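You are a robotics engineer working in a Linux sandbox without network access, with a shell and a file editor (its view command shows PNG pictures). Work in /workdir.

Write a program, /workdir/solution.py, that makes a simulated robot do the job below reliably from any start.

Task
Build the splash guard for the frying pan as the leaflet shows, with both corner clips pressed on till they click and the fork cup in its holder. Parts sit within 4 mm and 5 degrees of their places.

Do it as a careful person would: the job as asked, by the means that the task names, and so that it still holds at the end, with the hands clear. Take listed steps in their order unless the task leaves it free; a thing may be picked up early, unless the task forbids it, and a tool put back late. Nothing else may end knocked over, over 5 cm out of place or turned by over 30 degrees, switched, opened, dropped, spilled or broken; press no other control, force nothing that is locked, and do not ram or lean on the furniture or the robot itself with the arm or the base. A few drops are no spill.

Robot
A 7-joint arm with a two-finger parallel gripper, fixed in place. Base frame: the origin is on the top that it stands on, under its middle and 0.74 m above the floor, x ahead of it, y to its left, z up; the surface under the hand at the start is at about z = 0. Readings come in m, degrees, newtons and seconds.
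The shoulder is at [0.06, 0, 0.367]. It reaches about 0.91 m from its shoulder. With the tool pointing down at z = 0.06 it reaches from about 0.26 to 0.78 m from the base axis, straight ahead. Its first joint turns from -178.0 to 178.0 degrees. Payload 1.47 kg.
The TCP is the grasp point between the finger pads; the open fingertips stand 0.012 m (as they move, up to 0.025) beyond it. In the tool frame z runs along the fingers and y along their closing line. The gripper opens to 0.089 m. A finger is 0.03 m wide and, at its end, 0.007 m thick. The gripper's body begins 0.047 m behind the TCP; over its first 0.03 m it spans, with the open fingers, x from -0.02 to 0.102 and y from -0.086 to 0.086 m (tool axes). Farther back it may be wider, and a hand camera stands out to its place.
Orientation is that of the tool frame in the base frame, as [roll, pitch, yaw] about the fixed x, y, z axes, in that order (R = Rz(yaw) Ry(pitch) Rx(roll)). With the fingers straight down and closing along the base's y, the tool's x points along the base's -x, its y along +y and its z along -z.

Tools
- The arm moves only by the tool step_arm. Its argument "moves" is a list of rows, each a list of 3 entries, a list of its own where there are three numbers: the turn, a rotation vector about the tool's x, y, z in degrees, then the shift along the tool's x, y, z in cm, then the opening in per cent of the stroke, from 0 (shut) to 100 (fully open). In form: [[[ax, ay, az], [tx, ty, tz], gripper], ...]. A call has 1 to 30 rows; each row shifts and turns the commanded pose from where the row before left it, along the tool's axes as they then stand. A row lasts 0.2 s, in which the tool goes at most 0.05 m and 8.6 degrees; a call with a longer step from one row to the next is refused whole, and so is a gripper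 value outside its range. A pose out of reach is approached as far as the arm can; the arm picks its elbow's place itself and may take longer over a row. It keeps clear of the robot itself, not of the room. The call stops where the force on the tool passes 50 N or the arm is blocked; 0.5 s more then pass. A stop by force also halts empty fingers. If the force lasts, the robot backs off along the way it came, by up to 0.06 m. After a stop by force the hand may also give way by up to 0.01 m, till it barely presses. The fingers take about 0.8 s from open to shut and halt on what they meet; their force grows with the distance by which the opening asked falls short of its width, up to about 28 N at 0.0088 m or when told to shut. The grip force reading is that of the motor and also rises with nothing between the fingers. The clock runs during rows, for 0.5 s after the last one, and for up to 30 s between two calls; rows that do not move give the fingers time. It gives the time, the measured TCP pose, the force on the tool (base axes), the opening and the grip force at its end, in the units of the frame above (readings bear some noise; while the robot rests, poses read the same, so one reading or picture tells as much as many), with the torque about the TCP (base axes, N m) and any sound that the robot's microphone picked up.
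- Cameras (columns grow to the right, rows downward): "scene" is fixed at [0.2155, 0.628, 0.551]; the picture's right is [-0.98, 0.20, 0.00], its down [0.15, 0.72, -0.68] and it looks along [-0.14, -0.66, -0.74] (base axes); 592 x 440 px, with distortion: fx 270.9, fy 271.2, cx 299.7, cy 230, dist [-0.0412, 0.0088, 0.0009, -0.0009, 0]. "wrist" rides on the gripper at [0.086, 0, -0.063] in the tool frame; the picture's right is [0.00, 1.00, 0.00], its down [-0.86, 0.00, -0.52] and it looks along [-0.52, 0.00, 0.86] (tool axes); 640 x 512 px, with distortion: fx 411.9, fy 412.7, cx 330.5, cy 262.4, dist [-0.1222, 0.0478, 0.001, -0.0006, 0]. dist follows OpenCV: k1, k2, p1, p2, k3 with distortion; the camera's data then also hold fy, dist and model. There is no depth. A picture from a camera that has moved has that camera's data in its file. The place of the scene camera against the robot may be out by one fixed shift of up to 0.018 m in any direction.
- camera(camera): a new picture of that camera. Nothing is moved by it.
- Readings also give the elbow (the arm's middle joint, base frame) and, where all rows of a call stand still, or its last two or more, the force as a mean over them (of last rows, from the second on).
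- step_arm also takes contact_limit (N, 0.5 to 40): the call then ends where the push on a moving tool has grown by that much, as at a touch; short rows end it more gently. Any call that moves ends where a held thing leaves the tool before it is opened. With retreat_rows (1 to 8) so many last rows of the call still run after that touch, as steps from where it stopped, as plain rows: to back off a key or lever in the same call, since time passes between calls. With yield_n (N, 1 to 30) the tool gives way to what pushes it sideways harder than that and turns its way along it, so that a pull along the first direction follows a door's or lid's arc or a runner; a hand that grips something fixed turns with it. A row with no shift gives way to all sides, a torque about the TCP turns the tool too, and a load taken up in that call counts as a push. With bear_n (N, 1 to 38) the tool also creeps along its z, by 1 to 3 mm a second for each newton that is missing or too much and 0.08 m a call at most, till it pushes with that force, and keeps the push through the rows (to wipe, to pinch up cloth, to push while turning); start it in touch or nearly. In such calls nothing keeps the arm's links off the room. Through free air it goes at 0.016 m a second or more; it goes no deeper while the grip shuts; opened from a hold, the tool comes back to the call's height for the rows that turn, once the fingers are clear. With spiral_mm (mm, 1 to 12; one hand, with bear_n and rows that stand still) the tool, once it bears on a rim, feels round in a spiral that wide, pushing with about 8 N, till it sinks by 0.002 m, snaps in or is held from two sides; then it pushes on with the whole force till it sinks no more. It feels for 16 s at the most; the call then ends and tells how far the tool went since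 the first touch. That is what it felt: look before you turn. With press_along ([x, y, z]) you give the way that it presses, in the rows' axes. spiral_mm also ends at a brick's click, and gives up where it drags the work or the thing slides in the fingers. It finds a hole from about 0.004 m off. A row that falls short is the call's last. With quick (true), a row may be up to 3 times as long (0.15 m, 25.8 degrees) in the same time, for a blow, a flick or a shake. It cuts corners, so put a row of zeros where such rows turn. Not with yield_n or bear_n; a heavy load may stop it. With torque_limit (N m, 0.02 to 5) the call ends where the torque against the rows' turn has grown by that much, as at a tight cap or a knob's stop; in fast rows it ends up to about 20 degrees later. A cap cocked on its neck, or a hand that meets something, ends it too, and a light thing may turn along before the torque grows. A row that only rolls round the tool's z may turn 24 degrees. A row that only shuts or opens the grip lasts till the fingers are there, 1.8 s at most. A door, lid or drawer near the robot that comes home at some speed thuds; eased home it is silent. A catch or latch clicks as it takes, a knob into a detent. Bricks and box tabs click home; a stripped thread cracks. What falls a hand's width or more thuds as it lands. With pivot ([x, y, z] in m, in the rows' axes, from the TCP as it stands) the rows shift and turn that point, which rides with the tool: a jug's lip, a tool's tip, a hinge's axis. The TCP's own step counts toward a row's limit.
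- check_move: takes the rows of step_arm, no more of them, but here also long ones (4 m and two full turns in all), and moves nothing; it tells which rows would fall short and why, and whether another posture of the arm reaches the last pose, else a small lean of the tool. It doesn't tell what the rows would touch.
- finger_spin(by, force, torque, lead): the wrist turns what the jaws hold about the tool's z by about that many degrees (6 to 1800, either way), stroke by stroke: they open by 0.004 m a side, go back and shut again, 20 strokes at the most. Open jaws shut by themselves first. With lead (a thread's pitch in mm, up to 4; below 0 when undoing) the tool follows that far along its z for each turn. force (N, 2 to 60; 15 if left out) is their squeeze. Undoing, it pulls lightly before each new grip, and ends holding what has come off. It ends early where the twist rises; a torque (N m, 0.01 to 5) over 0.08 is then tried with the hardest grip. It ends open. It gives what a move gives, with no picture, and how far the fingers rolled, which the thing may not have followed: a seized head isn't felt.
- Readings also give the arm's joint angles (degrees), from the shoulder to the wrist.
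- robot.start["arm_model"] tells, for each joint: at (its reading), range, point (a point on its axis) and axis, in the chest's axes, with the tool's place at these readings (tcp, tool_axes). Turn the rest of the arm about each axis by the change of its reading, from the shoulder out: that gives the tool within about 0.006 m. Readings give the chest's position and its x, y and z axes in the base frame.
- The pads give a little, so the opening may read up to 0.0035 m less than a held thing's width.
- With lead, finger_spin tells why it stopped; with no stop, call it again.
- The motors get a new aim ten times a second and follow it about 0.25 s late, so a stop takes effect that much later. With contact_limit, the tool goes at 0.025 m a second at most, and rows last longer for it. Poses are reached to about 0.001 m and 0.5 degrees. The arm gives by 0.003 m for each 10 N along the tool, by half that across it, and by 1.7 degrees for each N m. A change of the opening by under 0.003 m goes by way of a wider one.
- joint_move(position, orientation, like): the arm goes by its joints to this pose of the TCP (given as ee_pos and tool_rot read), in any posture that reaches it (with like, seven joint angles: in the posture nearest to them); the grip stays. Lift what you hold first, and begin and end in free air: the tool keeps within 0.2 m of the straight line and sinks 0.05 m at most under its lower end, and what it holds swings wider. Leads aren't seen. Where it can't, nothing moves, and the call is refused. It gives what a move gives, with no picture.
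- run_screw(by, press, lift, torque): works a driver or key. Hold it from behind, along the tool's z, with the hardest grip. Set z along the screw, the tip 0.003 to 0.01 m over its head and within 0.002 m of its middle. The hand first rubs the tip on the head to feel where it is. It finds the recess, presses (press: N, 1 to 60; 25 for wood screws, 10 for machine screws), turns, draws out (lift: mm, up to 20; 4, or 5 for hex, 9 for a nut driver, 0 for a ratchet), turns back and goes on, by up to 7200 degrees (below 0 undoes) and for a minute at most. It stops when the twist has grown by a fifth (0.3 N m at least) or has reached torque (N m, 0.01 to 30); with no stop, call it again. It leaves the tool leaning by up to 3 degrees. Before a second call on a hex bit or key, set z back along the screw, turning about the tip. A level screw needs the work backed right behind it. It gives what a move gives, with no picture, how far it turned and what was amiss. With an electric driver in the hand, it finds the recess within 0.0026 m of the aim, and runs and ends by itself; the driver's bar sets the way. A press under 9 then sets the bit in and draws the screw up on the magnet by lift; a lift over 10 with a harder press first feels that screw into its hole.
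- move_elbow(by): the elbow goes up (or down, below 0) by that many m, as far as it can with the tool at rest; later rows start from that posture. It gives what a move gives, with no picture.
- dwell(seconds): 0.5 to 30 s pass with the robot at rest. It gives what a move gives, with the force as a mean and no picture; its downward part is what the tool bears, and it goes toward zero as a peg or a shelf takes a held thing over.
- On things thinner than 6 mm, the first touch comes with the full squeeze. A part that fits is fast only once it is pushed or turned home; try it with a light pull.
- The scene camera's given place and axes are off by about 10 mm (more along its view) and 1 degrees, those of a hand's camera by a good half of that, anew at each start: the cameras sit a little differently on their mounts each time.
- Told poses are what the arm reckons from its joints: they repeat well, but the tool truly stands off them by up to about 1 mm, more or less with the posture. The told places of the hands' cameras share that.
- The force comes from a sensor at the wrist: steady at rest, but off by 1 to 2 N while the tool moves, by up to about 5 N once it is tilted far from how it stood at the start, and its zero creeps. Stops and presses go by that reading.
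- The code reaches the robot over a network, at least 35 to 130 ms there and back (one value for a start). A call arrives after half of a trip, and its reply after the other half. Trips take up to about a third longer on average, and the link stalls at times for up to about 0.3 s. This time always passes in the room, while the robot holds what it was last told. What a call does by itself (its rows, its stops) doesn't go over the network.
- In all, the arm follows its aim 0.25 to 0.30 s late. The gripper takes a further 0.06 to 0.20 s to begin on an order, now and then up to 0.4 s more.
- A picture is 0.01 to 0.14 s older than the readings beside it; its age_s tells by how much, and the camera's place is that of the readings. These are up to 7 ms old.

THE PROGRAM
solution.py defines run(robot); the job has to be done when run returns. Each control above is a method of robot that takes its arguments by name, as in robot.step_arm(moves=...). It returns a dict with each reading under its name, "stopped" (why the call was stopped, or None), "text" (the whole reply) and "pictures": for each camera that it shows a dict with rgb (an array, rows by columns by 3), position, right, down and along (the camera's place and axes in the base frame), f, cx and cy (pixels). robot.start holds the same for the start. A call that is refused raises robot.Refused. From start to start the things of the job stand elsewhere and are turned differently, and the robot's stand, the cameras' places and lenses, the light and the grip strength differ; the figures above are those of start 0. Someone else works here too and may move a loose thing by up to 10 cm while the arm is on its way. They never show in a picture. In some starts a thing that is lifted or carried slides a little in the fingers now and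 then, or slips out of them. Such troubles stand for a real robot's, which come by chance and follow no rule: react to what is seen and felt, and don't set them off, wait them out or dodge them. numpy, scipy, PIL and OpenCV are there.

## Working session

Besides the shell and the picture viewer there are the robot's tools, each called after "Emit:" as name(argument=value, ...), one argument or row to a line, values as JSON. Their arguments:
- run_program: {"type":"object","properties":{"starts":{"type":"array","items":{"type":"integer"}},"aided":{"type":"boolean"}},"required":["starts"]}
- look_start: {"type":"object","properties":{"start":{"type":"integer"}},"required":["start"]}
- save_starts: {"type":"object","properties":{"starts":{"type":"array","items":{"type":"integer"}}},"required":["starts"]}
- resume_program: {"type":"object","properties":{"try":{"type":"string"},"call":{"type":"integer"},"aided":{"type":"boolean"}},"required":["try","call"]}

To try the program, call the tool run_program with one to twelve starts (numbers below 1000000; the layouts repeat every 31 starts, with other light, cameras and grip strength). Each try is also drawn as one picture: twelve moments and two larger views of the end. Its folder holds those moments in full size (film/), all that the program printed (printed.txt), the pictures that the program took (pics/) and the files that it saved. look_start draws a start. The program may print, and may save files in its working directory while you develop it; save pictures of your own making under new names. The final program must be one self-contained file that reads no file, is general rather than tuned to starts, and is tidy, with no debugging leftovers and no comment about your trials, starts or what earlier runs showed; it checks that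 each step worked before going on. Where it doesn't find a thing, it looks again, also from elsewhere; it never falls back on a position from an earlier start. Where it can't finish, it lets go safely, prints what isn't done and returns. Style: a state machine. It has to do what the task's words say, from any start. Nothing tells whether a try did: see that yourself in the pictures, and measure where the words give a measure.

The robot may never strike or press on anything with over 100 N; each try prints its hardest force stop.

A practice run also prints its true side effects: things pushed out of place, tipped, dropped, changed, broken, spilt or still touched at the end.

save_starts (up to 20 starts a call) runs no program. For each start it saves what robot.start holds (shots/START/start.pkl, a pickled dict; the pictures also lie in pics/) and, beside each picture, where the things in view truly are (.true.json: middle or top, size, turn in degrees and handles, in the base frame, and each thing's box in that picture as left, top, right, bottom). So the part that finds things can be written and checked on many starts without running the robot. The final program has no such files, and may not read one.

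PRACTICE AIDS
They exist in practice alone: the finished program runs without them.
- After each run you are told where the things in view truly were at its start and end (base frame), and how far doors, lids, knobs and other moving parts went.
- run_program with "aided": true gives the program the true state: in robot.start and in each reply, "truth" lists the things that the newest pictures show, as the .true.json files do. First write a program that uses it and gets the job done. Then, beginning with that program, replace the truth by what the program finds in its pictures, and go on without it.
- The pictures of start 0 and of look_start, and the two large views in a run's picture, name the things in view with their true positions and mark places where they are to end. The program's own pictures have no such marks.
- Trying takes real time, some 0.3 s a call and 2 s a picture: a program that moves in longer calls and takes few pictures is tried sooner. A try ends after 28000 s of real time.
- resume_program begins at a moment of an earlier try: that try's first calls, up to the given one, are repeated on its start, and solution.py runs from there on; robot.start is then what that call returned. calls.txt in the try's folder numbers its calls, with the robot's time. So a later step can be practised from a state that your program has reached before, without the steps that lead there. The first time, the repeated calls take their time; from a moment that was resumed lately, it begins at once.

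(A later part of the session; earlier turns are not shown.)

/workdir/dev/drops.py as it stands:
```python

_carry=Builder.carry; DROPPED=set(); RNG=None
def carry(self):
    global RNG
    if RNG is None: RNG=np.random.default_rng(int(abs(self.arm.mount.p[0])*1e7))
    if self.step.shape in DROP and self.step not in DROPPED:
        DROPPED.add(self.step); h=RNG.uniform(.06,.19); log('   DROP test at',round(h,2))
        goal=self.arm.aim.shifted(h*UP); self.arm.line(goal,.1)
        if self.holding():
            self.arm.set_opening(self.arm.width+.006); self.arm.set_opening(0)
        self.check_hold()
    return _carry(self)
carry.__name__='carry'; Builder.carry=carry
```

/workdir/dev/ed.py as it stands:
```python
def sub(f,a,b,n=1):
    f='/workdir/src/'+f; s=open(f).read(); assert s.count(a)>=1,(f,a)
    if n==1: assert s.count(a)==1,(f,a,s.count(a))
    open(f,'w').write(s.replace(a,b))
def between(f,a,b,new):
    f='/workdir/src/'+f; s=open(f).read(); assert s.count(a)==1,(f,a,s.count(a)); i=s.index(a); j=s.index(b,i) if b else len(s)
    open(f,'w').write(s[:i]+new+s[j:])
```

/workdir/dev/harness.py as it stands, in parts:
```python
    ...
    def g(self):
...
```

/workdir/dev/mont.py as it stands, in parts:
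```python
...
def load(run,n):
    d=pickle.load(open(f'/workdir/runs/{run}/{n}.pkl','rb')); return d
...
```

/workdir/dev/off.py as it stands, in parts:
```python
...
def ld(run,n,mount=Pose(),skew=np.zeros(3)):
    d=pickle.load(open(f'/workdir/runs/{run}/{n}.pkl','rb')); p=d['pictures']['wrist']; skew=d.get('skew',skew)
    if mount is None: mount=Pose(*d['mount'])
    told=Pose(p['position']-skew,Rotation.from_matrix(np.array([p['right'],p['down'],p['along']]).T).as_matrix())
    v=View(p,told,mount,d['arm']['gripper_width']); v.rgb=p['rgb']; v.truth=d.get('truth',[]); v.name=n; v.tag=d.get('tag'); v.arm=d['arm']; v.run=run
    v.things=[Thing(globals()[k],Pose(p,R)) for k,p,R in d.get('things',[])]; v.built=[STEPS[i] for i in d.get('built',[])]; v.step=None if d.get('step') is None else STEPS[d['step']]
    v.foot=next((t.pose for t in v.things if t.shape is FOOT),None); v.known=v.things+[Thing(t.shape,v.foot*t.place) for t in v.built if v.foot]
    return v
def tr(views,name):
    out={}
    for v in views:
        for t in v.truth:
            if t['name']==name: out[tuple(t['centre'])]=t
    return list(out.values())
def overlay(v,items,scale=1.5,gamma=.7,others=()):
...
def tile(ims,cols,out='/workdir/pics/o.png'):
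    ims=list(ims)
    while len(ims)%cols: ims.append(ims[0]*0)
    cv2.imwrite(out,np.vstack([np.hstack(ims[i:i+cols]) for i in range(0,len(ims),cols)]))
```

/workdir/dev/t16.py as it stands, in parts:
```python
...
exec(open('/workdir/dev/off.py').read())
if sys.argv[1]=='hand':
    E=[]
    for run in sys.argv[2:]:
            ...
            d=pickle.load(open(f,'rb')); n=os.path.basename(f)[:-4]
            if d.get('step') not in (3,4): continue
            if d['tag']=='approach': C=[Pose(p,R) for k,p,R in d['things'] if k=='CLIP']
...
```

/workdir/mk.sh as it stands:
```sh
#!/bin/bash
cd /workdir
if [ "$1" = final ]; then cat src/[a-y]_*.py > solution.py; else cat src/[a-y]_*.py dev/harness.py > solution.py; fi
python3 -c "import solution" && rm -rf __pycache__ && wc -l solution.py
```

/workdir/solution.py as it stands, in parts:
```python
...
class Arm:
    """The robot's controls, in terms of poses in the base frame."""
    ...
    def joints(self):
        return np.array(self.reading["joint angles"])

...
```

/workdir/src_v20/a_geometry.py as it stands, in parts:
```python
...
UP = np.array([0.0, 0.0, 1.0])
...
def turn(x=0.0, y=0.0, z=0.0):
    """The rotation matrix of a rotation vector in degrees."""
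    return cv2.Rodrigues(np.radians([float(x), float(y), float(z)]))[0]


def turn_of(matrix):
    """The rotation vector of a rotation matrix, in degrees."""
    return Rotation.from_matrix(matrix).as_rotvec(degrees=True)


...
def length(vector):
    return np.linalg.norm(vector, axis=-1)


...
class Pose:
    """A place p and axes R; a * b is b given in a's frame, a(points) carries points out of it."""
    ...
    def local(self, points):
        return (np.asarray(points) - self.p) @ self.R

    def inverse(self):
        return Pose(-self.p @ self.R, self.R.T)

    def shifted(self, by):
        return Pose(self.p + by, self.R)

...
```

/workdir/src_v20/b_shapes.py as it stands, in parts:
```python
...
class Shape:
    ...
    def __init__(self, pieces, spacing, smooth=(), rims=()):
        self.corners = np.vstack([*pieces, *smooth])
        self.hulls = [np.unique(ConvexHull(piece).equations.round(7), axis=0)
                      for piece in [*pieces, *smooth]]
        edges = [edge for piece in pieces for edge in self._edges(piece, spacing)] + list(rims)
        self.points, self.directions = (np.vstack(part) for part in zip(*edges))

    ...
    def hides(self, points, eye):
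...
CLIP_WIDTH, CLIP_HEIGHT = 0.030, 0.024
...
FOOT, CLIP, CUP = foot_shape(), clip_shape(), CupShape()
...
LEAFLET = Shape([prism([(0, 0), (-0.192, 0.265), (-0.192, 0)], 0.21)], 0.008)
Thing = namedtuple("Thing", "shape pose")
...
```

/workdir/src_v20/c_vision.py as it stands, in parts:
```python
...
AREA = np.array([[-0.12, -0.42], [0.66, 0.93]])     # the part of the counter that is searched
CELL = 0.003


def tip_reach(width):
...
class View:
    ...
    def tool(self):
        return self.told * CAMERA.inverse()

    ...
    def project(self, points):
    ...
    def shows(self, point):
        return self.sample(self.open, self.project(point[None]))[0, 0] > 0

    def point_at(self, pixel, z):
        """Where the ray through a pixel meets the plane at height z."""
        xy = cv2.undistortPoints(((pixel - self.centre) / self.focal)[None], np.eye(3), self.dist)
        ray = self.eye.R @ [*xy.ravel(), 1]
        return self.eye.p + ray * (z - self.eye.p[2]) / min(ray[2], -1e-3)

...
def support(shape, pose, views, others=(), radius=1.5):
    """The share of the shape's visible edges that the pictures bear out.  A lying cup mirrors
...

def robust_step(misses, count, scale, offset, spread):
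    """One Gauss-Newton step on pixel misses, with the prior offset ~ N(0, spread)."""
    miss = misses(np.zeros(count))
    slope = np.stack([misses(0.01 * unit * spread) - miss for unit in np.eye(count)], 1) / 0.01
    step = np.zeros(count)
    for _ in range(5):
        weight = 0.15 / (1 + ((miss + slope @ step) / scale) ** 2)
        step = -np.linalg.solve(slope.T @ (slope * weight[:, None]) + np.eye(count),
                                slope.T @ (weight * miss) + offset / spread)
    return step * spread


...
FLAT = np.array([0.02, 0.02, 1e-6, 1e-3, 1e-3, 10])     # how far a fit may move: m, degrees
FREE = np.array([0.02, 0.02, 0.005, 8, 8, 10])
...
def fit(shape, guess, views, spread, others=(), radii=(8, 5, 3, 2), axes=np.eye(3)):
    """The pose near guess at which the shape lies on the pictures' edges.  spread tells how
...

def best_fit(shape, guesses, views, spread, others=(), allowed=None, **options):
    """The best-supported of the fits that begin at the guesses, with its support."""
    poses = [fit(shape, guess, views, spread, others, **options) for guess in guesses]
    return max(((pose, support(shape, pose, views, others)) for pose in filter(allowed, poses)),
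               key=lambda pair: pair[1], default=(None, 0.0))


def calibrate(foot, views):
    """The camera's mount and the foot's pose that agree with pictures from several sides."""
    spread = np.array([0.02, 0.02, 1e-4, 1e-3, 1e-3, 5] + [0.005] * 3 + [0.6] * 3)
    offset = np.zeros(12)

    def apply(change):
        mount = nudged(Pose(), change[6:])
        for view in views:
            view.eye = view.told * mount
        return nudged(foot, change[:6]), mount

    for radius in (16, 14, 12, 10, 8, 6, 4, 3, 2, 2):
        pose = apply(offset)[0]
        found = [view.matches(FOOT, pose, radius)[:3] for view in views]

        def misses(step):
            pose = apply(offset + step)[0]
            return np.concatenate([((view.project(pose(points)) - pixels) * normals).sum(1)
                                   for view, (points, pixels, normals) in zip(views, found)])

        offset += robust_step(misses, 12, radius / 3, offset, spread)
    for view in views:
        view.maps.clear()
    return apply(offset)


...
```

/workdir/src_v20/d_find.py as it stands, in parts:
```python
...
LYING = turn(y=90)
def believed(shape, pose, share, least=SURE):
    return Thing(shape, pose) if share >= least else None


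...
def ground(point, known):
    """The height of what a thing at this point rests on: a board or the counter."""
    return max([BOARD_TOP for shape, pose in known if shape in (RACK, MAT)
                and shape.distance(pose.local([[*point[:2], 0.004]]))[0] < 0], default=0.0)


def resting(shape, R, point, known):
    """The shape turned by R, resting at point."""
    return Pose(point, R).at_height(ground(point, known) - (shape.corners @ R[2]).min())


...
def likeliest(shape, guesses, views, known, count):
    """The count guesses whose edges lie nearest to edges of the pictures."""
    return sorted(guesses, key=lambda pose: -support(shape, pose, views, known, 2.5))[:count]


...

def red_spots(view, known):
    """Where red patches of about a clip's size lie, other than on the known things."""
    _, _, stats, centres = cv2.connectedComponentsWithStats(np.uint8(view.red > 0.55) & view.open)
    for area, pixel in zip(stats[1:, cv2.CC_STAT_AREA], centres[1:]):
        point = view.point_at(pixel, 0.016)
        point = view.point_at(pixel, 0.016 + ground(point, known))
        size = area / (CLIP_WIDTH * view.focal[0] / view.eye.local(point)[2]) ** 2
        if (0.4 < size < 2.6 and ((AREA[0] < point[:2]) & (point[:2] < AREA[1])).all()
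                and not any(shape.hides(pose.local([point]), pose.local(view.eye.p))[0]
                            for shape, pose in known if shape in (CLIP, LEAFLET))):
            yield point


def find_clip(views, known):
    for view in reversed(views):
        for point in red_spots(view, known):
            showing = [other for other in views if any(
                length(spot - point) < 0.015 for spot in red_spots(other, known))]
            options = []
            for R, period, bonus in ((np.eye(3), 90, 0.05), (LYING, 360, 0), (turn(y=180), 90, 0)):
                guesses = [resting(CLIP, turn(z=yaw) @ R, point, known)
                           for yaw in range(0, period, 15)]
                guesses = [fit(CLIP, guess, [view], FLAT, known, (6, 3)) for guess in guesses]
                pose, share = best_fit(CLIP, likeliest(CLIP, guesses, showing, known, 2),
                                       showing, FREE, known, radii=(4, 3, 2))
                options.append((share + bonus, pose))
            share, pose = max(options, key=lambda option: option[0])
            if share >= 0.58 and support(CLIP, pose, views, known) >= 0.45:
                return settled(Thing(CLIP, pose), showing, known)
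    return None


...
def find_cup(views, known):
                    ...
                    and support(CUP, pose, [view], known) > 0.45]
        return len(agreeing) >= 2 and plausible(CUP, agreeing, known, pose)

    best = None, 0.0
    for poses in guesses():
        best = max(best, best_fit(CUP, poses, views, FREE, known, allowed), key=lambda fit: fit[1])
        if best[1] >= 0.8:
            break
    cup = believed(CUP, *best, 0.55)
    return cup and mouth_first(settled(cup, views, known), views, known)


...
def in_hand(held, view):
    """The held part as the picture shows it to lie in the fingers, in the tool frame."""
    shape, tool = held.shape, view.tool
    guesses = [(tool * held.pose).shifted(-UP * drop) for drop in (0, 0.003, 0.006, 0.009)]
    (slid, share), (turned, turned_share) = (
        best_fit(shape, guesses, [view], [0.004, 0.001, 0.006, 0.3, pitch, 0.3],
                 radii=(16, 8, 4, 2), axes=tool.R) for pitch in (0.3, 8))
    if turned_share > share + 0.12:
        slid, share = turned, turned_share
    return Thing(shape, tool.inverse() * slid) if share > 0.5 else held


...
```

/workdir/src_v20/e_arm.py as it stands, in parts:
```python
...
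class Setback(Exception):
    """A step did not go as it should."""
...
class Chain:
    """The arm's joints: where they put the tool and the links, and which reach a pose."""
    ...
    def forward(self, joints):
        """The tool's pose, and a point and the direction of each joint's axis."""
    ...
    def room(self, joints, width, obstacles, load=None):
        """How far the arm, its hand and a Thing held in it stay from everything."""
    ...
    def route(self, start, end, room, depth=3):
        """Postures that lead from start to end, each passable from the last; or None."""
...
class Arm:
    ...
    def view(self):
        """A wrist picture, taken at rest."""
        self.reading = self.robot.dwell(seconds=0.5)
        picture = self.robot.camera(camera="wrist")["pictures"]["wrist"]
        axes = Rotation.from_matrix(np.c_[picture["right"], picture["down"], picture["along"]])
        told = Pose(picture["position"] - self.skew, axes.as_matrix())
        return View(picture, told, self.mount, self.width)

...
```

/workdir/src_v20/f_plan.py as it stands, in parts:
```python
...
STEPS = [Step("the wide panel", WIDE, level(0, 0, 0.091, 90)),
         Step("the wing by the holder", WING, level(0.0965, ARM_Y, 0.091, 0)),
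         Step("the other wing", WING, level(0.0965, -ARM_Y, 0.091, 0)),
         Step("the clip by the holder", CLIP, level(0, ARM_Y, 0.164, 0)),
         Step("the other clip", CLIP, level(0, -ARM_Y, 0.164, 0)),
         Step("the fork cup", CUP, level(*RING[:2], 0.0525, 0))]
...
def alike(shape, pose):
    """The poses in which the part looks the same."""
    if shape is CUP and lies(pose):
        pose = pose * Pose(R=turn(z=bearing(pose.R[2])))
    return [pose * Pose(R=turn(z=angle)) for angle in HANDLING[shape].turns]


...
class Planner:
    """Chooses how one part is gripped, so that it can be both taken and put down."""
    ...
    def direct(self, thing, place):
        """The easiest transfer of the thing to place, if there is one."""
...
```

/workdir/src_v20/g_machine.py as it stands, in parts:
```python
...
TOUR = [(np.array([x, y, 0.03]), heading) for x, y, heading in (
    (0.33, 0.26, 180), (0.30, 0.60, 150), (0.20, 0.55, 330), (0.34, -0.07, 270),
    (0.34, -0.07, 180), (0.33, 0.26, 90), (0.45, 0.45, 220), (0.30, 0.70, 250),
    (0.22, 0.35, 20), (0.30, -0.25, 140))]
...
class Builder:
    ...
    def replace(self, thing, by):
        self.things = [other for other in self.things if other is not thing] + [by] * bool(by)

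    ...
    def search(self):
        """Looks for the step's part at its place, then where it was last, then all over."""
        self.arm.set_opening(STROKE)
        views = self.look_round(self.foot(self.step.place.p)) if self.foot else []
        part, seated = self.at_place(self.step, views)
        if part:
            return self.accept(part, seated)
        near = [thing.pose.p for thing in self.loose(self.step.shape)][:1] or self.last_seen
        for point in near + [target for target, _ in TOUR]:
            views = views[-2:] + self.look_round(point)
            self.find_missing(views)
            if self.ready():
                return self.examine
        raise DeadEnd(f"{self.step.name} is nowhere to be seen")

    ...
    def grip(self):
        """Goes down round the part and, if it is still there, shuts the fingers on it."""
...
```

```bash
cd /workdir && cat > /tmp/e.py <<'E'
exec(open('/workdir/dev/ed.py').read())
sub('b_shapes.py','''        self.corners = np.vstack([*pieces, *smooth])
''','''        self.pieces, self.corners = pieces, np.vstack([*pieces, *smooth])
''')
sub('c_vision.py','''def robust_step(''','''def overlap(clip, view):
    """How well the silhouette of a clip at this pose covers the red patch that is there."""
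    silhouette = np.zeros_like(view.open)
    for piece in CLIP.pieces:
        corners = np.int32(16 * view.project(clip(piece)))
        cv2.fillConvexPoly(silhouette, cv2.convexHull(corners), 1, shift=4)
    x, y, width, height = cv2.boundingRect(silhouette)
    near = np.s_[max(y - height // 3, 0):y + 4 * height // 3,
                 max(x - width // 3, 0):x + 4 * width // 3]
    red, silhouette = view.red[near] > RED, silhouette[near] > 0
    return (red & silhouette).sum() / max((red | silhouette).sum(), 1)


def merit(shape, pose, views, others=(), radius=1.5):
    """What rival fits are ranked by: their support, and for a clip its silhouette too."""
    bonus = 3 * np.mean([overlap(pose, view) for view in views]) if shape is CLIP else 0
    return support(shape, pose, views, others, radius) + bonus


def robust_step(''')
sub('c_vision.py','CELL = 0.003\n','CELL = 0.003\nRED = 0.55              # the log of red over green from which a pixel may be a clip\'s\n')
between('c_vision.py','def best_fit(','def calibrate(','''def best_fit(shape, guesses, views, spread, others=(), allowed=None, **options):
    """The best of the fits that begin at the guesses, with its support."""
    poses = [fit(shape, guess, views, spread, others, **options) for guess in guesses]
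    best = max(filter(allowed, poses), key=lambda pose: merit(shape, pose, views, others),
               default=None)
    return best, support(shape, best, views, others) if best else 0.0


''')
sub('d_find.py','-support(shape, pose, views, known, 2.5))[:count]','-merit(shape, pose, views, known, 2.5))[:count]')
sub('d_find.py','view.red > 0.55','view.red > RED')
between('d_find.py','            options = []\n            for R, period, bonus','            if share >= 0.58','''            guesses = []
            for R, period in ((np.eye(3), 90), (LYING, 360), (turn(y=180), 90)):
                poses = [fit(CLIP, resting(CLIP, turn(z=yaw) @ R, point, known), [view], FLAT,
                             known, (6, 3)) for yaw in range(0, period, 15)]
                guesses += likeliest(CLIP, poses, showing, known, period // 180 + 2)
            pose, share = best_fit(CLIP, guesses, showing, FREE, known, radii=(4, 3, 2))
''')
E
python3 /tmp/e.py; (python3 dev/t16.py hand runs/02* runs/019* runs/016* > /tmp/a.txt 2>&1 &) ; python3 dev/t16.py find runs/020* runs/016* runs/019*; cat /tmp/a.txt
```

```text
020_start222 v24 err 10 tilt 90/0 sup 0.44 [0.471, 0.462, 0.012] 0.4s
019_start211 v24 none [([0.471, 0.172, 0.012], 0), ([0.308, 0.534, 0.02], 0)]
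82 found 1 bad
020_start218 v50 seat err [-3.66  0.71 -8.84] slid [-3.2   0.54 -0.63] pitch 60 tilt 1/1
020_start223 v34 seat err [-0.54  0.49 -4.06] slid [-0.14 -0.42  0.09] pitch 45 tilt 0/0
64 xy [1.01 1.86 3.73] z [1.23 2.38 8.84]
```

```bash
cd /workdir && cat > /tmp/q.py <<'E'
exec(open('/workdir/dev/off.py').read())
ims=[]
def crop(v,items,c,s,h=170):
    im=overlay(v,items,s); px=(v.project(np.array([c]))[0]*s).astype(int)
    x=int(np.clip(px[0]-h,0,640*s-2*h)); y=int(np.clip(px[1]-h,0,512*s-2*h)); ims.append(im[y:y+2*h,x:x+2*h])
for run,ns,c in (('020_start222',(22,23,24,25),[0.471, 0.462, 0.012]),('019_start211',(22,23,24,25),[0.308, 0.534, 0.02])):
    vs=[ld(run,'v%02d'%n,None) for n in ns]; known=[t for t in vs[-1].known if t.shape is not CLIP]
    print(run,[[p for p in red_spots(v,known)] for v in vs],[v.shows(np.array(c)) for v in vs])
    if '222' in run:
        a=find_clip(vs,known); b=find_clip(vs,known+[a]); print(a.pose.p,b and b.pose.p)
        for v in vs: crop(v,[a]+[b]*bool(b),c,2)
run='020_start218'; g=ld(run,'v49',None); v=ld(run,'v50',None); c=[Pose(p,R) for k,p,R in pickle.load(open(f'runs/{run}/v48.pkl','rb'))['things'] if k=='CLIP'][0]
R=g.tool.R.T@min(alike(CLIP,c),key=lambda q:abs(abs((g.tool.R.T@q.R)[1,1])-1)).R
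prev=Thing(CLIP,Pose(g.tool.local(c.p)*[1,0,1],R)); h=in_hand(prev,v); T=min(tr([v],'corner clip'),key=lambda t:length(t['centre']-v.tool.p))
for P in (prev.pose,h.pose,Pose(v.tool.local(T['centre']),R)):
    crop(v,[(CLIP,v.tool*P)],T['centre'],2); print(P.p*1000,overlap(v.tool*P,v),support(CLIP,v.tool*P,[v]))
tile(ims,4)
E
python3 /tmp/q.py
```

```text
020_start222 [[array([0.16, 0.64, 0.02])], [array([0.16, 0.64, 0.02]), array([0.47, 0.46, 0.02])], [array([0.16, 0.64, 0.02])], [array([0.16, 0.64, 0.02]), array([0.45, 0.47, 0.02])]] [np.False_, np.True_, np.False_, np.False_]
[0.16 0.64 0.01] [0.46 0.47 0.01]
019_start211 [[array([0.47, 0.17, 0.02]), array([0.31, 0.52, 0.02])], [array([0.47, 0.17, 0.02])], [array([0.47, 0.17, 0.02]), array([0.32, 0.52, 0.02])], [array([0.47, 0.17, 0.02])]] [np.True_, np.False_, np.False_, np.False_]
[-2.22  0.   26.02] 0.8118149108861183 0.45588235294117646
[ 3.98 -0.25 22.26] 0.9011525195591823 0.7230769230769231
[-2.11  0.19 29.7 ] 0.9266497000545355 0.6756756756756757
```

View /workdir/pics/o.png

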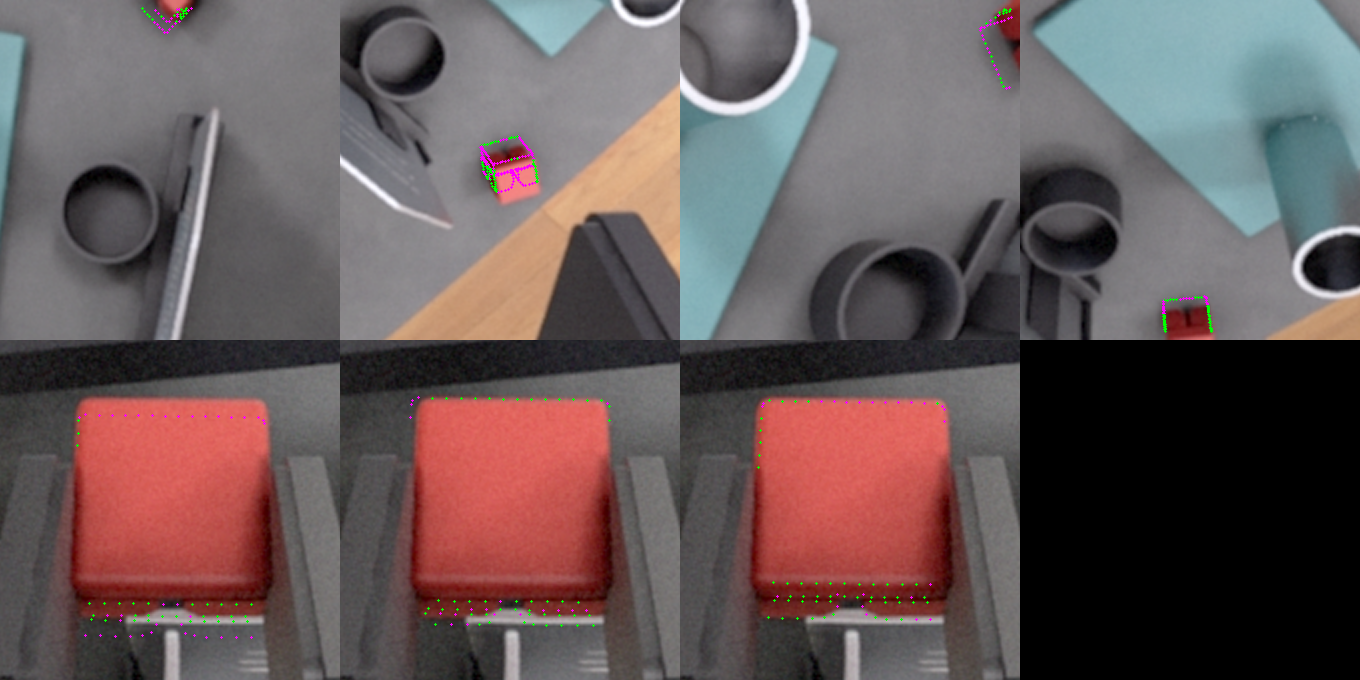

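```bash
cd /workdir && cat > /tmp/e.py <<'E'
exec(open('/workdir/dev/ed.py').read())
between('d_find.py','def red_spots(','def find_clip(','''def red_spots(view, known):
    """Where whole red patches of about a clip's size lie, other than on the known things."""
    _, _, stats, centres = cv2.connectedComponentsWithStats(np.uint8(view.red > RED))
    for (x, y, width, height, area), pixel in zip(stats[1:], centres[1:]):
        if area < 50 or view.open[y:y + height, x:x + width].mean() < 0.95:
            continue
        point = view.point_at(pixel, 0.016)
        point = view.point_at(pixel, 0.016 + ground(point, known))
        size = area / (CLIP_WIDTH * view.focal[0] / view.eye.local(point)[2]) ** 2
        if (0.4 < size < 2.6 and ((AREA[0] < point[:2]) & (point[:2] < AREA[1])).all()
                and not any(shape.hides(pose.local([point]), pose.local(view.eye.p))[0]
                            for shape, pose in known if shape in (CLIP, LEAFLET))):
            yield point


''')
sub('d_find.py','''    guesses = [(tool * held.pose).shifted(-UP * drop) for drop in (0, 0.003, 0.006, 0.009)]
''','''    guesses = [(tool * held.pose).shifted(way * slide)
               for way in (-UP, tool.R[:, 2]) for slide in (0, 0.003, 0.006, 0.009)]
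''')
sub('d_find.py','radii=(16, 8, 4, 2), axes=tool.R','radii=(10, 5, 3, 2), axes=tool.R')
s=open('/workdir/dev/t16.py').read()
s=s.replace("if sys.argv[1]=='hand':\n","if sys.argv[1] in('hand','cup'):\n    SH,KY,NM,ST=(CLIP,'CLIP','corner clip',(3,4)) if sys.argv[1]=='hand' else (CUP,'CUP','fork cup',(5,))\n")
a,b=s.split('else:\n    n=bad')
a=a[:a.index('    E=[]')]+a[a.index('    E=[]'):].replace("not in (3,4)","not in ST").replace("k=='CLIP'","k==KY").replace("'corner clip'","NM").replace("alike(CLIP","alike(SH").replace("Thing(CLIP","Thing(SH")
open('/workdir/dev/t16.py','w').write(a+'else:\n    n=bad'+b)
E
python3 /tmp/e.py; ( (python3 dev/t16.py hand runs/02* runs/019* runs/01[456]* ;python3 dev/t16.py cup runs/02* runs/01[45689]*) > /tmp/a.txt 2>&1 &) ; python3 dev/t16.py find runs/020* runs/016* runs/019*; sleep 20; cat /tmp/a.txt
```

```text
020_start220 v24 err 7 tilt 0/0 sup 0.56 [0.412, 0.373, 0.012] 0.6s
020_start221 v24 err 5 tilt 0/0 sup 0.75 [0.516, 0.414, 0.012] 0.6s
020_start222 v24 err 5 tilt 0/0 sup 0.67 [0.471, 0.462, 0.012] 0.6s
020_start223 v30 none [([0.324, 0.766, 0.012], 0), ([0.434, 0.41, 0.015], 90)]
019_start211 v24 none [([0.471, 0.172, 0.012], 0), ([0.308, 0.534, 0.02], 0)]
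81 found 3 bad
97 xy [0.93 1.63 2.46] z [1.22 2.18 3.93]
020_start217 v83 seat err [0.79 2.79 3.29] slid [ 0.7  -0.34  0.58] pitch -45 tilt 0/0
016_start57 v102 seat err [ 0.75 -4.06  1.42] slid [-0.94 -0.99 -1.83] pitch -60 tilt 0/180
54 xy [0.93 2.01 4.13] z [0.75 1.6  3.29]
```

```bash
cd /workdir && cat > /tmp/e.py <<'E'
exec(open('/workdir/dev/ed.py').read())
sub('d_find.py','''            pose, share = best_fit(CLIP, guesses, showing, FREE, known, radii=(4, 3, 2))
''','''            spread = FREE if len(showing) > 1 else FLAT
            pose, share = best_fit(CLIP, guesses, showing, spread, known, radii=(4, 3, 2))
''')
E
python3 /tmp/e.py; python3 dev/t16.py find runs/020_start22[0-3]; sed -n '/the fork cup/,$p' runs/020_start217/log.txt | grep -A12 -m1 "^.*from.*tilt 90" | cut -c1-150;  sed -n '/the fork cup/,$p' runs/020_start217/log.txt | grep "from\|!!\|carry" | cut -c1-150; sed -n '/the fork cup/,$p' runs/020_start220/log.txt | grep "find\|!!\|exam" | cut -c1-150 | head -24; grep -h "no way" runs/0*/log.txt | cut -c1-200 | sort | uniq -c
```

```text
020_start220 v24 err 6 tilt 0/0 sup 0.56 [0.412, 0.373, 0.012] 0.5s
020_start221 v24 err 5 tilt 0/0 sup 0.73 [0.516, 0.414, 0.012] 0.5s
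020_start222 v24 err 5 tilt 0/0 sup 0.66 [0.471, 0.462, 0.012] 0.5s
020_start223 v30 none [([0.324, 0.766, 0.012], 0), ([0.434, 0.41, 0.015], 90)]
18 found 3 bad
   from [0.471 0.402 0.024] tilt 90 to [0.34  0.618 0.024] lean 15 0 cost 44 PARK
 410.3 approach v48 the fork cup
   over v48 [1.7 0.9 0.5] 1.00 true-est[-0.7 -0.8 -0.5] tilt 90/90
 441.1 grip     v49 the fork cup
   width 0.0477 held [-0.306 -0.    -0.211]
 449.0 carry    v50 the fork cup
 454.0 park     v50 the fork cup
   lower gap 1.3 xy [-0.159 -0.122] F [0.3, -0.6, 0.8]  stopped in row 11: the force on the tool chan
 470.5 search   v51 the fork cup
   at_place the fork cup none
   find fork cup ('fork cup', array([0.34 , 0.621, 0.024]), 90, 0.92, 'true-est[0.1 0.3 -0.0] tilt 90/90')
 490.5 examine  v55 the fork cup
 499.2 plan     v57 the fork cup
   from [0.514 0.417 0.042] tilt 0 to [0.393 0.379 0.052] lean 0 0 cost 25 
   from [0.471 0.402 0.024] tilt 90 to [0.34  0.618 0.024] lean 15 0 cost 44 PARK
 449.0 carry    v50 the fork cup
   from [0.34  0.621 0.024] tilt 90 to [0.393 0.379 0.052] lean 30 60 cost 117 
 520.5 carry    v59 the fork cup
   !! Refused it found no way there; nothing moved [0.3182, 0.6328, 0.2569] 0.0474
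   from [0.34  0.621 0.024] tilt 90 to [0.393 0.379 0.052] lean 30 60 cost 119 
 592.5 carry    v67 the fork cup
   !! Refused it found no way there; nothing moved [0.3176, 0.6334, 0.2567] 0.0474
   from [0.339 0.622 0.024] tilt 90 to [0.393 0.379 0.052] lean 30 60 cost 130 
 666.6 carry    v75 the fork cup
   !! Refused it found no way there; nothing moved [0.3178, 0.6338, 0.256] 0.0474
   from [0.338 0.623 0.024] tilt 90 to [0.393 0.379 0.052] lean 47 45 cost 131 
 737.8 carry    v83 the fork cup
 380.8 examine  v46 the fork cup
   find fork cup None
   find fork cup None
   find fork cup None
   find fork cup None
   find fork cup None
   find fork cup ('fork cup', array([ 0.272, -0.016,  0.042]), 118, 0.6, 'true-est[331.4 447.0 -757.9] tilt 118/90')
 484.8 examine  v62 the fork cup
   !! Refused it found no way there; nothing moved [0.3806, -0.0208, 0.2325] 0.0888
   find fork cup None
   find fork cup None
   find fork cup None
   find fork cup None
   find fork cup None
   find fork cup ('fork cup', array([ 0.272, -0.016,  0.042]), 119, 0.61, 'true-est[330.8 446.8 -757.8] tilt 119/90')
 563.5 examine  v77 the fork cup
   !! Refused it found no way there; nothing moved [0.3812, -0.02, 0.2328] 0.0888
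   find fork cup None
   find fork cup None
   find fork cup None
   find fork cup None
   find fork cup None
   find fork cup ('fork cup', array([ 0.271, -0.016,  0.042]), 119, 0.58, 'true-est[332.3 446.7 -758.1] tilt 119/90')
 642.5 examine  v92 the fork cup
      1    !! Refused it found no way there; nothing moved [0.3176, 0.6334, 0.2567] 0.0474
      1    !! Refused it found no way there; nothing moved [0.3178, 0.6338, 0.256] 0.0474
      1    !! Refused it found no way there; nothing moved [0.3182, 0.6328, 0.2569] 0.0474
      1    !! Refused it found no way there; nothing moved [0.3796, -0.0204, 0.2331] 0.0888
      1    !! Refused it found no way there; nothing moved [0.3806, -0.0208, 0.2325] 0.0888
      1    !! Refused it found no way there; nothing moved [0.3812, -0.02, 0.2328] 0.0888
      1    !! Refused it found no way there; nothing moved [0.3843, -0.0198, 0.2325] 0.0888
      1    !! Refused it found no way there; nothing moved [0.5268, 0.4643, 0.2563] 0.0476
```

```bash
cd /workdir && cat > /tmp/q.py <<'E'
exec(open('/workdir/dev/off.py').read())
class A: pass
def info(ch,a,b):
    P=[ch.forward(j) for j in np.linspace(a,b,15)]; p=np.array([x[0].p for x in P])
    print('  ',a.round(0),'->',b.round(0),'stray %.3f'%length(p-np.linspace(p[0],p[-1],15)).max(),'z',p[:,2].round(2)[::2],'rot %.0f'%length(turn_of(P[0][0].R.T@P[-1][0].R)))
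v=ld('020_start217','v57',None); st=pickle.load(open('/workdir/shots/0/start.pkl','rb')); arm=A(); arm.chain=ch=Chain(st); arm.joints=np.array(ld('020_start217','v56',None).arm['joint angles'])
cup=[t for t in v.things if t.shape is CUP][0]; K=[k for k in v.known if k is not cup]
t=Planner(arm,K,[]).direct(cup,v.foot*STEPS[5].place); print(t.pick.top.p,t.place.top.p,ld('020_start217','v58',None).arm['joint angles'])
r=ch.route(t.pick.joints,t.place.joints,lambda q:ch.room(q,.047,K,Thing(CUP,t.grip.inverse())))
for a,b in zip([t.pick.joints]+r,r): info(ch,a,b)
v=ld('020_start220','v62',None); print(v.arm['joint angles'],v.tool.p)
E
python3 /tmp/q.py; awk '$2>515 && $2<540' runs/020_start217/calls.txt | tr '\n' ';'; awk '$2>483 && $2<500' runs/020_start220/calls.txt | tr '\n' ';'
```

```text
[0.32 0.63 0.26] [0.39 0.39 0.29] [77.9, 83.4, -3.3, 32.7, -26.0, 75.4, -63.0]
   [ 79.  64.  -4.  34. -25.  91. -72.] -> [ 69.  50.  -4.  62. -34. 116. 139.] stray 0.019 z [0.26 0.25 0.25 0.26 0.26 0.27 0.28 0.29] rot 148
[-3.8, -4.7, 0.3, 136.9, -0.2, 67.7, -0.9] [ 0.38 -0.02  0.23]
257 517.3 s step_arm;258 518.4 s dwell;259 518.5 s camera;260 520.5 s step_arm;261 523.6 s step_arm;262 524.8 s step_arm;263 525.7 s joint_move;264 526.7 s step_arm;265 536.4 s step_arm;266 538.0 s step_arm;266 483.7 s joint_move;267 484.8 s dwell;268 484.8 s camera;269 490.0 s joint_move;270 491.1 s dwell;271 491.1 s camera;272 492.5 s step_arm;273 494.6 s joint_move;274 495.6 s dwell;275 495.7 s camera;276 499.0 s joint_move;
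```

```bash
cd /workdir && ./mk.sh >/dev/null && cat >> solution.py <<'E'

def run(robot):
    arm=Arm(robot); ch=arm.chain; a=arm.joints; print(a)
    b=np.array([69.,50,-4,62,-34,116,139])
    def go(j):
        g=ch.forward(j)[0]; ang=Rotation.from_matrix(g.R).as_euler("xyz", degrees=True)
        try:
            arm.reading=robot.joint_move(position=list(g.p),orientation=list(ang),like=list(j)); print('ok',j.round(0),arm.joints.round(0),arm.reading['stopped'])
        except robot.Refused as e: print('refused',j.round(0),e)
    go(b)
    for t in (.5,1,.75,1): go(a+t*(b-a))
E
```

```text
(no output)
```

Emit:
resume_program(
  try="020_start217",
  call=262,
)

```text
start 217: the program crashed; ended at 525 s after 0 calls; force stops 0; side effects: sg cup is still touched; picture: runs/021_start217/film.png
truly, at the start (base frame, m): splash guard foot middle [0.35, 0.228, 0.033], turned 90.0 degrees; wide guard panel middle [0.383, -0.115, 0.083], turned 2.0 degrees; guard wing middle [0.38, -0.06, 0.083], turned -178.0 degrees; guard wing middle [0.378, -0.005, 0.083], turned -178.0 degrees; fork cup middle [0.514, 0.417, 0.043], turned -136.0 degrees; corner clip middle [0.425, 0.476, 0.02], turned 83.0 degrees; corner clip middle [0.219, 0.468, 0.012], turned -19.0 degrees; splash guard leaflet middle [0.029, 0.47, 0.133], turned 85.0 degrees; teal clip board middle [0.37, 0.508, 0.004], turned 90.0 degrees; slotted panel board middle [0.381, -0.063, 0.019], turned 92.0 degrees
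truly, at the end (base frame, m): splash guard foot middle [0.35, 0.228, 0.033], turned 90.0 degrees; wide guard panel middle [0.258, 0.202, 0.091], turned 90.0 degrees; guard wing middle [0.355, 0.066, 0.091], turned -180.0 degrees; guard wing middle [0.355, 0.336, 0.091], turned -180.0 degrees; fork cup middle [0.34, 0.62, 0.243], turned -132.0 degrees; corner clip middle [0.257, 0.067, 0.164], turned 90.0 degrees; corner clip middle [0.258, 0.337, 0.164], turned 0.0 degrees; teal clip board middle [0.37, 0.508, 0.004], turned 90.0 degrees; splash guard leaflet middle [0.029, 0.47, 0.133], turned 85.0 degrees
Traceback (most recent call last):
  File "solution.py", line 1707, in run
    arm=Arm(robot); ch=arm.chain; a=arm.joints; print(a)
  File "solution.py", line 953, in __init__
    self.skew = robot.start["pictures"]["wrist"]["position"] - self.tool(CAMERA.p)
                ~~~~~~~~~~~~~~~~~~~~~~~^^^^^^^^^
KeyError: 'wrist'
```

```bash
cd /workdir && ./mk.sh >/dev/null && cat >> solution.py <<'E'

def run(robot):
    ch=Chain(robot.start); a=np.array(robot.start['joint angles']); print(a)
    b=np.array([69.,50,-4,62,-34,116,139])
    def go(j):
        g=ch.forward(j)[0]; ang=Rotation.from_matrix(g.R).as_euler("xyz", degrees=True)
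        try:
            r=robot.joint_move(position=list(g.p),orientation=list(ang),like=list(j)); print('ok',j.round(0),np.round(r['joint angles']),r['stopped'])
        except robot.Refused as e: print('refused',j.round(0),e)
    go(b)
    for t in (.5,1,.75,1): go(a+t*(b-a))
E
tail -12 solution.py | head -3
```

```text
    log('   face',view.name,*((((t.pose.p-thing.pose.p)*1000).round(1),'%.2f'%support(*t,[view],others),terr(*t)) if t else ('NONE',terr(*thing)))); return t

def run(robot):
```

Emit:
resume_program(
  try="020_start217",
  call=262,
)

```text
start 217: the program ran to its end; ended at 534 s after 5 calls; force stops 0; side effects: sg cup is still touched; picture: runs/022_start217/film.png
truly, at the start (base frame, m): splash guard foot middle [0.35, 0.228, 0.033], turned 90.0 degrees; wide guard panel middle [0.383, -0.115, 0.083], turned 2.0 degrees; guard wing middle [0.38, -0.06, 0.083], turned -178.0 degrees; guard wing middle [0.378, -0.005, 0.083], turned -178.0 degrees; fork cup middle [0.514, 0.417, 0.043], turned -136.0 degrees; corner clip middle [0.425, 0.476, 0.02], turned 83.0 degrees; corner clip middle [0.219, 0.468, 0.012], turned -19.0 degrees; splash guard leaflet middle [0.029, 0.47, 0.133], turned 85.0 degrees; teal clip board middle [0.37, 0.508, 0.004], turned 90.0 degrees; slotted panel board middle [0.381, -0.063, 0.019], turned 92.0 degrees
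truly, at the end (base frame, m): splash guard foot middle [0.35, 0.228, 0.033], turned 90.0 degrees; wide guard panel middle [0.258, 0.202, 0.091], turned 90.0 degrees; guard wing middle [0.355, 0.066, 0.091], turned -180.0 degrees; guard wing middle [0.355, 0.336, 0.091], turned -180.0 degrees; fork cup middle [0.393, 0.375, 0.261], turned -65.0 degrees; corner clip middle [0.257, 0.067, 0.164], turned 90.0 degrees; corner clip middle [0.258, 0.337, 0.164], turned 0.0 degrees; teal clip board middle [0.37, 0.508, 0.004], turned 90.0 degrees; splash guard leaflet middle [0.029, 0.47, 0.133], turned 85.0 degrees
[ 78.6  65.8  -2.9  29.9 -25.8  93.8 -71.7]
refused [ 69.  50.  -4.  62. -34. 116. 139.] it found no way there; nothing moved
ok [ 74.  58.  -3.  46. -30. 105.  34.] [ 75.  58.  -6.  47. -28. 104.  33.] None
ok [ 69.  50.  -4.  62. -34. 116. 139.] [ 69.  50.  -4.  62. -34. 116. 139.] None
ok [ 71.  54.  -4.  54. -32. 110.  86.] [ 72.  54.  -4.  55. -32. 110.  86.] None
ok [ 69.  50.  -4.  62. -34. 116. 139.] [ 69.  50.  -4.  62. -34. 116. 139.] None
```

```bash
cd /workdir && cat > /tmp/e.py <<'E'
exec(open('/workdir/dev/ed.py').read())
between('e_arm.py','    def travel(','    def view(','''    def swing(self, joints, halvings=1):
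        """Goes by the joints to a posture, in halves if the robot will not do it in one;
        tells whether it got there."""
        goal = self.chain.forward(joints)[0]
        angles = Rotation.from_matrix(goal.R).as_euler("xyz", degrees=True)
        try:
            self.reading = self.robot.joint_move(
                position=list(goal.p), orientation=list(angles), like=list(joints))
        except self.robot.Refused:
            return halvings > 0 and all(self.swing(part, halvings - 1)
                                        for part in ((self.joints + joints) / 2, joints))
        stopped = self.reading["stopped"]
        self.aim = self.tool if stopped else goal
        if stopped:
            raise (Mishap if "left the tool" in stopped else Setback)(stopped)
        return True

    def travel(self, postures, obstacles, load=None):
        """Goes to the first of the postures to which there is a free way."""
        room = partial(self.chain.room, width=self.width, obstacles=obstacles, load=load)
        for joints in postures:
            route = self.chain.route(self.joints, joints, room)
            if route and all(map(self.swing, route)):
                return
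        raise Setback("there is no free way for the arm")

''')
E
python3 /tmp/e.py; grep -n "def swing" -A32 src/e_arm.py | head -5; sed -n '/the fork cup/,$p' runs/020_start220/log.txt | grep "find fork cup (" | cut -c1-110 | sort | uniq -c; sed -n '/DROP test at/,$p' runs/020_start218/log.txt | sed -n '/309.9 plan/,+6p' | cut -c1-140; ls runs/020_start218/v3[5-7].pkl
```

```text
224:    def swing(self, joints, halvings=1):
225-        """Goes by the joints to a posture, in halves if the robot will not do it in one;
226-        tells whether it got there."""
227-        goal = self.chain.forward(joints)[0]
228-        angles = Rotation.from_matrix(goal.R).as_euler("xyz", degrees=True)
      1    find fork cup ('fork cup', array([ 0.247, -0.017,  0.025]), 89, 0.58, 'true-est[356.2 448.0 -740.6] tilt 89
      1    find fork cup ('fork cup', array([ 0.256, -0.016,  0.041]), 112, 0.59, 'true-est[347.5 447.4 -757.2] tilt 1
      1    find fork cup ('fork cup', array([ 0.271, -0.016,  0.042]), 119, 0.58, 'true-est[332.3 446.7 -758.1] tilt 1
      1    find fork cup ('fork cup', array([ 0.272, -0.016,  0.042]), 118, 0.6, 'true-est[331.4 447.0 -757.9] tilt 11
      1    find fork cup ('fork cup', array([ 0.272, -0.016,  0.042]), 119, 0.61, 'true-est[330.8 446.8 -757.8] tilt 1
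      1    find fork cup ('fork cup', array([ 0.274, -0.017,  0.034]), 100, 0.61, 'true-est[328.7 447.7 -750.4] tilt 1
      1    find fork cup ('fork cup', array([ 0.275, -0.016,  0.042]), 118, 0.61, 'true-est[327.9 446.6 -757.5] tilt 1
      1    find fork cup ('fork cup', array([ 0.276, -0.017,  0.035]), 99, 0.6, 'true-est[326.5 447.6 -750.7] tilt 99/
      1    find fork cup ('fork cup', array([ 0.308, -0.015,  0.034]), 99, 0.63, 'true-est[294.6 446.1 -750.1] tilt 99
      1    find fork cup ('fork cup', array([ 0.311, -0.015,  0.034]), 98, 0.59, 'true-est[292.0 446.1 -750.2] tilt 98
      1    find fork cup ('fork cup', array([ 0.32 , -0.015,  0.036]), 101, 0.57, 'true-est[283.0 445.6 -752.1] tilt 1
 309.9 plan     v36 the other clip
   from [0.516 0.661 0.011] tilt 180 to [0.44  0.251 0.015] lean 60 30 cost 146 PARK
 309.9 approach v36 the other clip
   over v36 [ 0.5 -0.5  0.3] 0.81 true-est[-0.5 0.0 0.3] tilt 180/180
 332.4 grip     v37 the other clip
   !! Setback the hand met something on its way down [0.5182, 0.6474, 0.0452] 0.0502
 336.8 recover  v37 the other clip
runs/020_start218/v35.pkl
runs/020_start218/v36.pkl
runs/020_start218/v37.pkl
```

```bash
cd /workdir && cat > /tmp/e.py <<'E'
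exec(open('/workdir/dev/ed.py').read())
sub('g_machine.py','''        for point in near + [target for target, _ in TOUR]:
''','''        tour = np.roll([target for target, _ in TOUR], 3 * self.setbacks[self.step] - 3, axis=0)
        for point in [*near, *tour]:
''')
sub('g_machine.py','''then where it was last, then all over."""''','''then where it was last, then all over,
        each time in another order."""''')
sub('d_find.py','cup = believed(CUP, *best, 0.55)','cup = believed(CUP, *best)')
E
python3 /tmp/e.py; ./mk.sh && (echo "DROP=(CLIP,CUP)"; cat dev/drops.py) >> solution.py
```

```text
1715 solution.py
```

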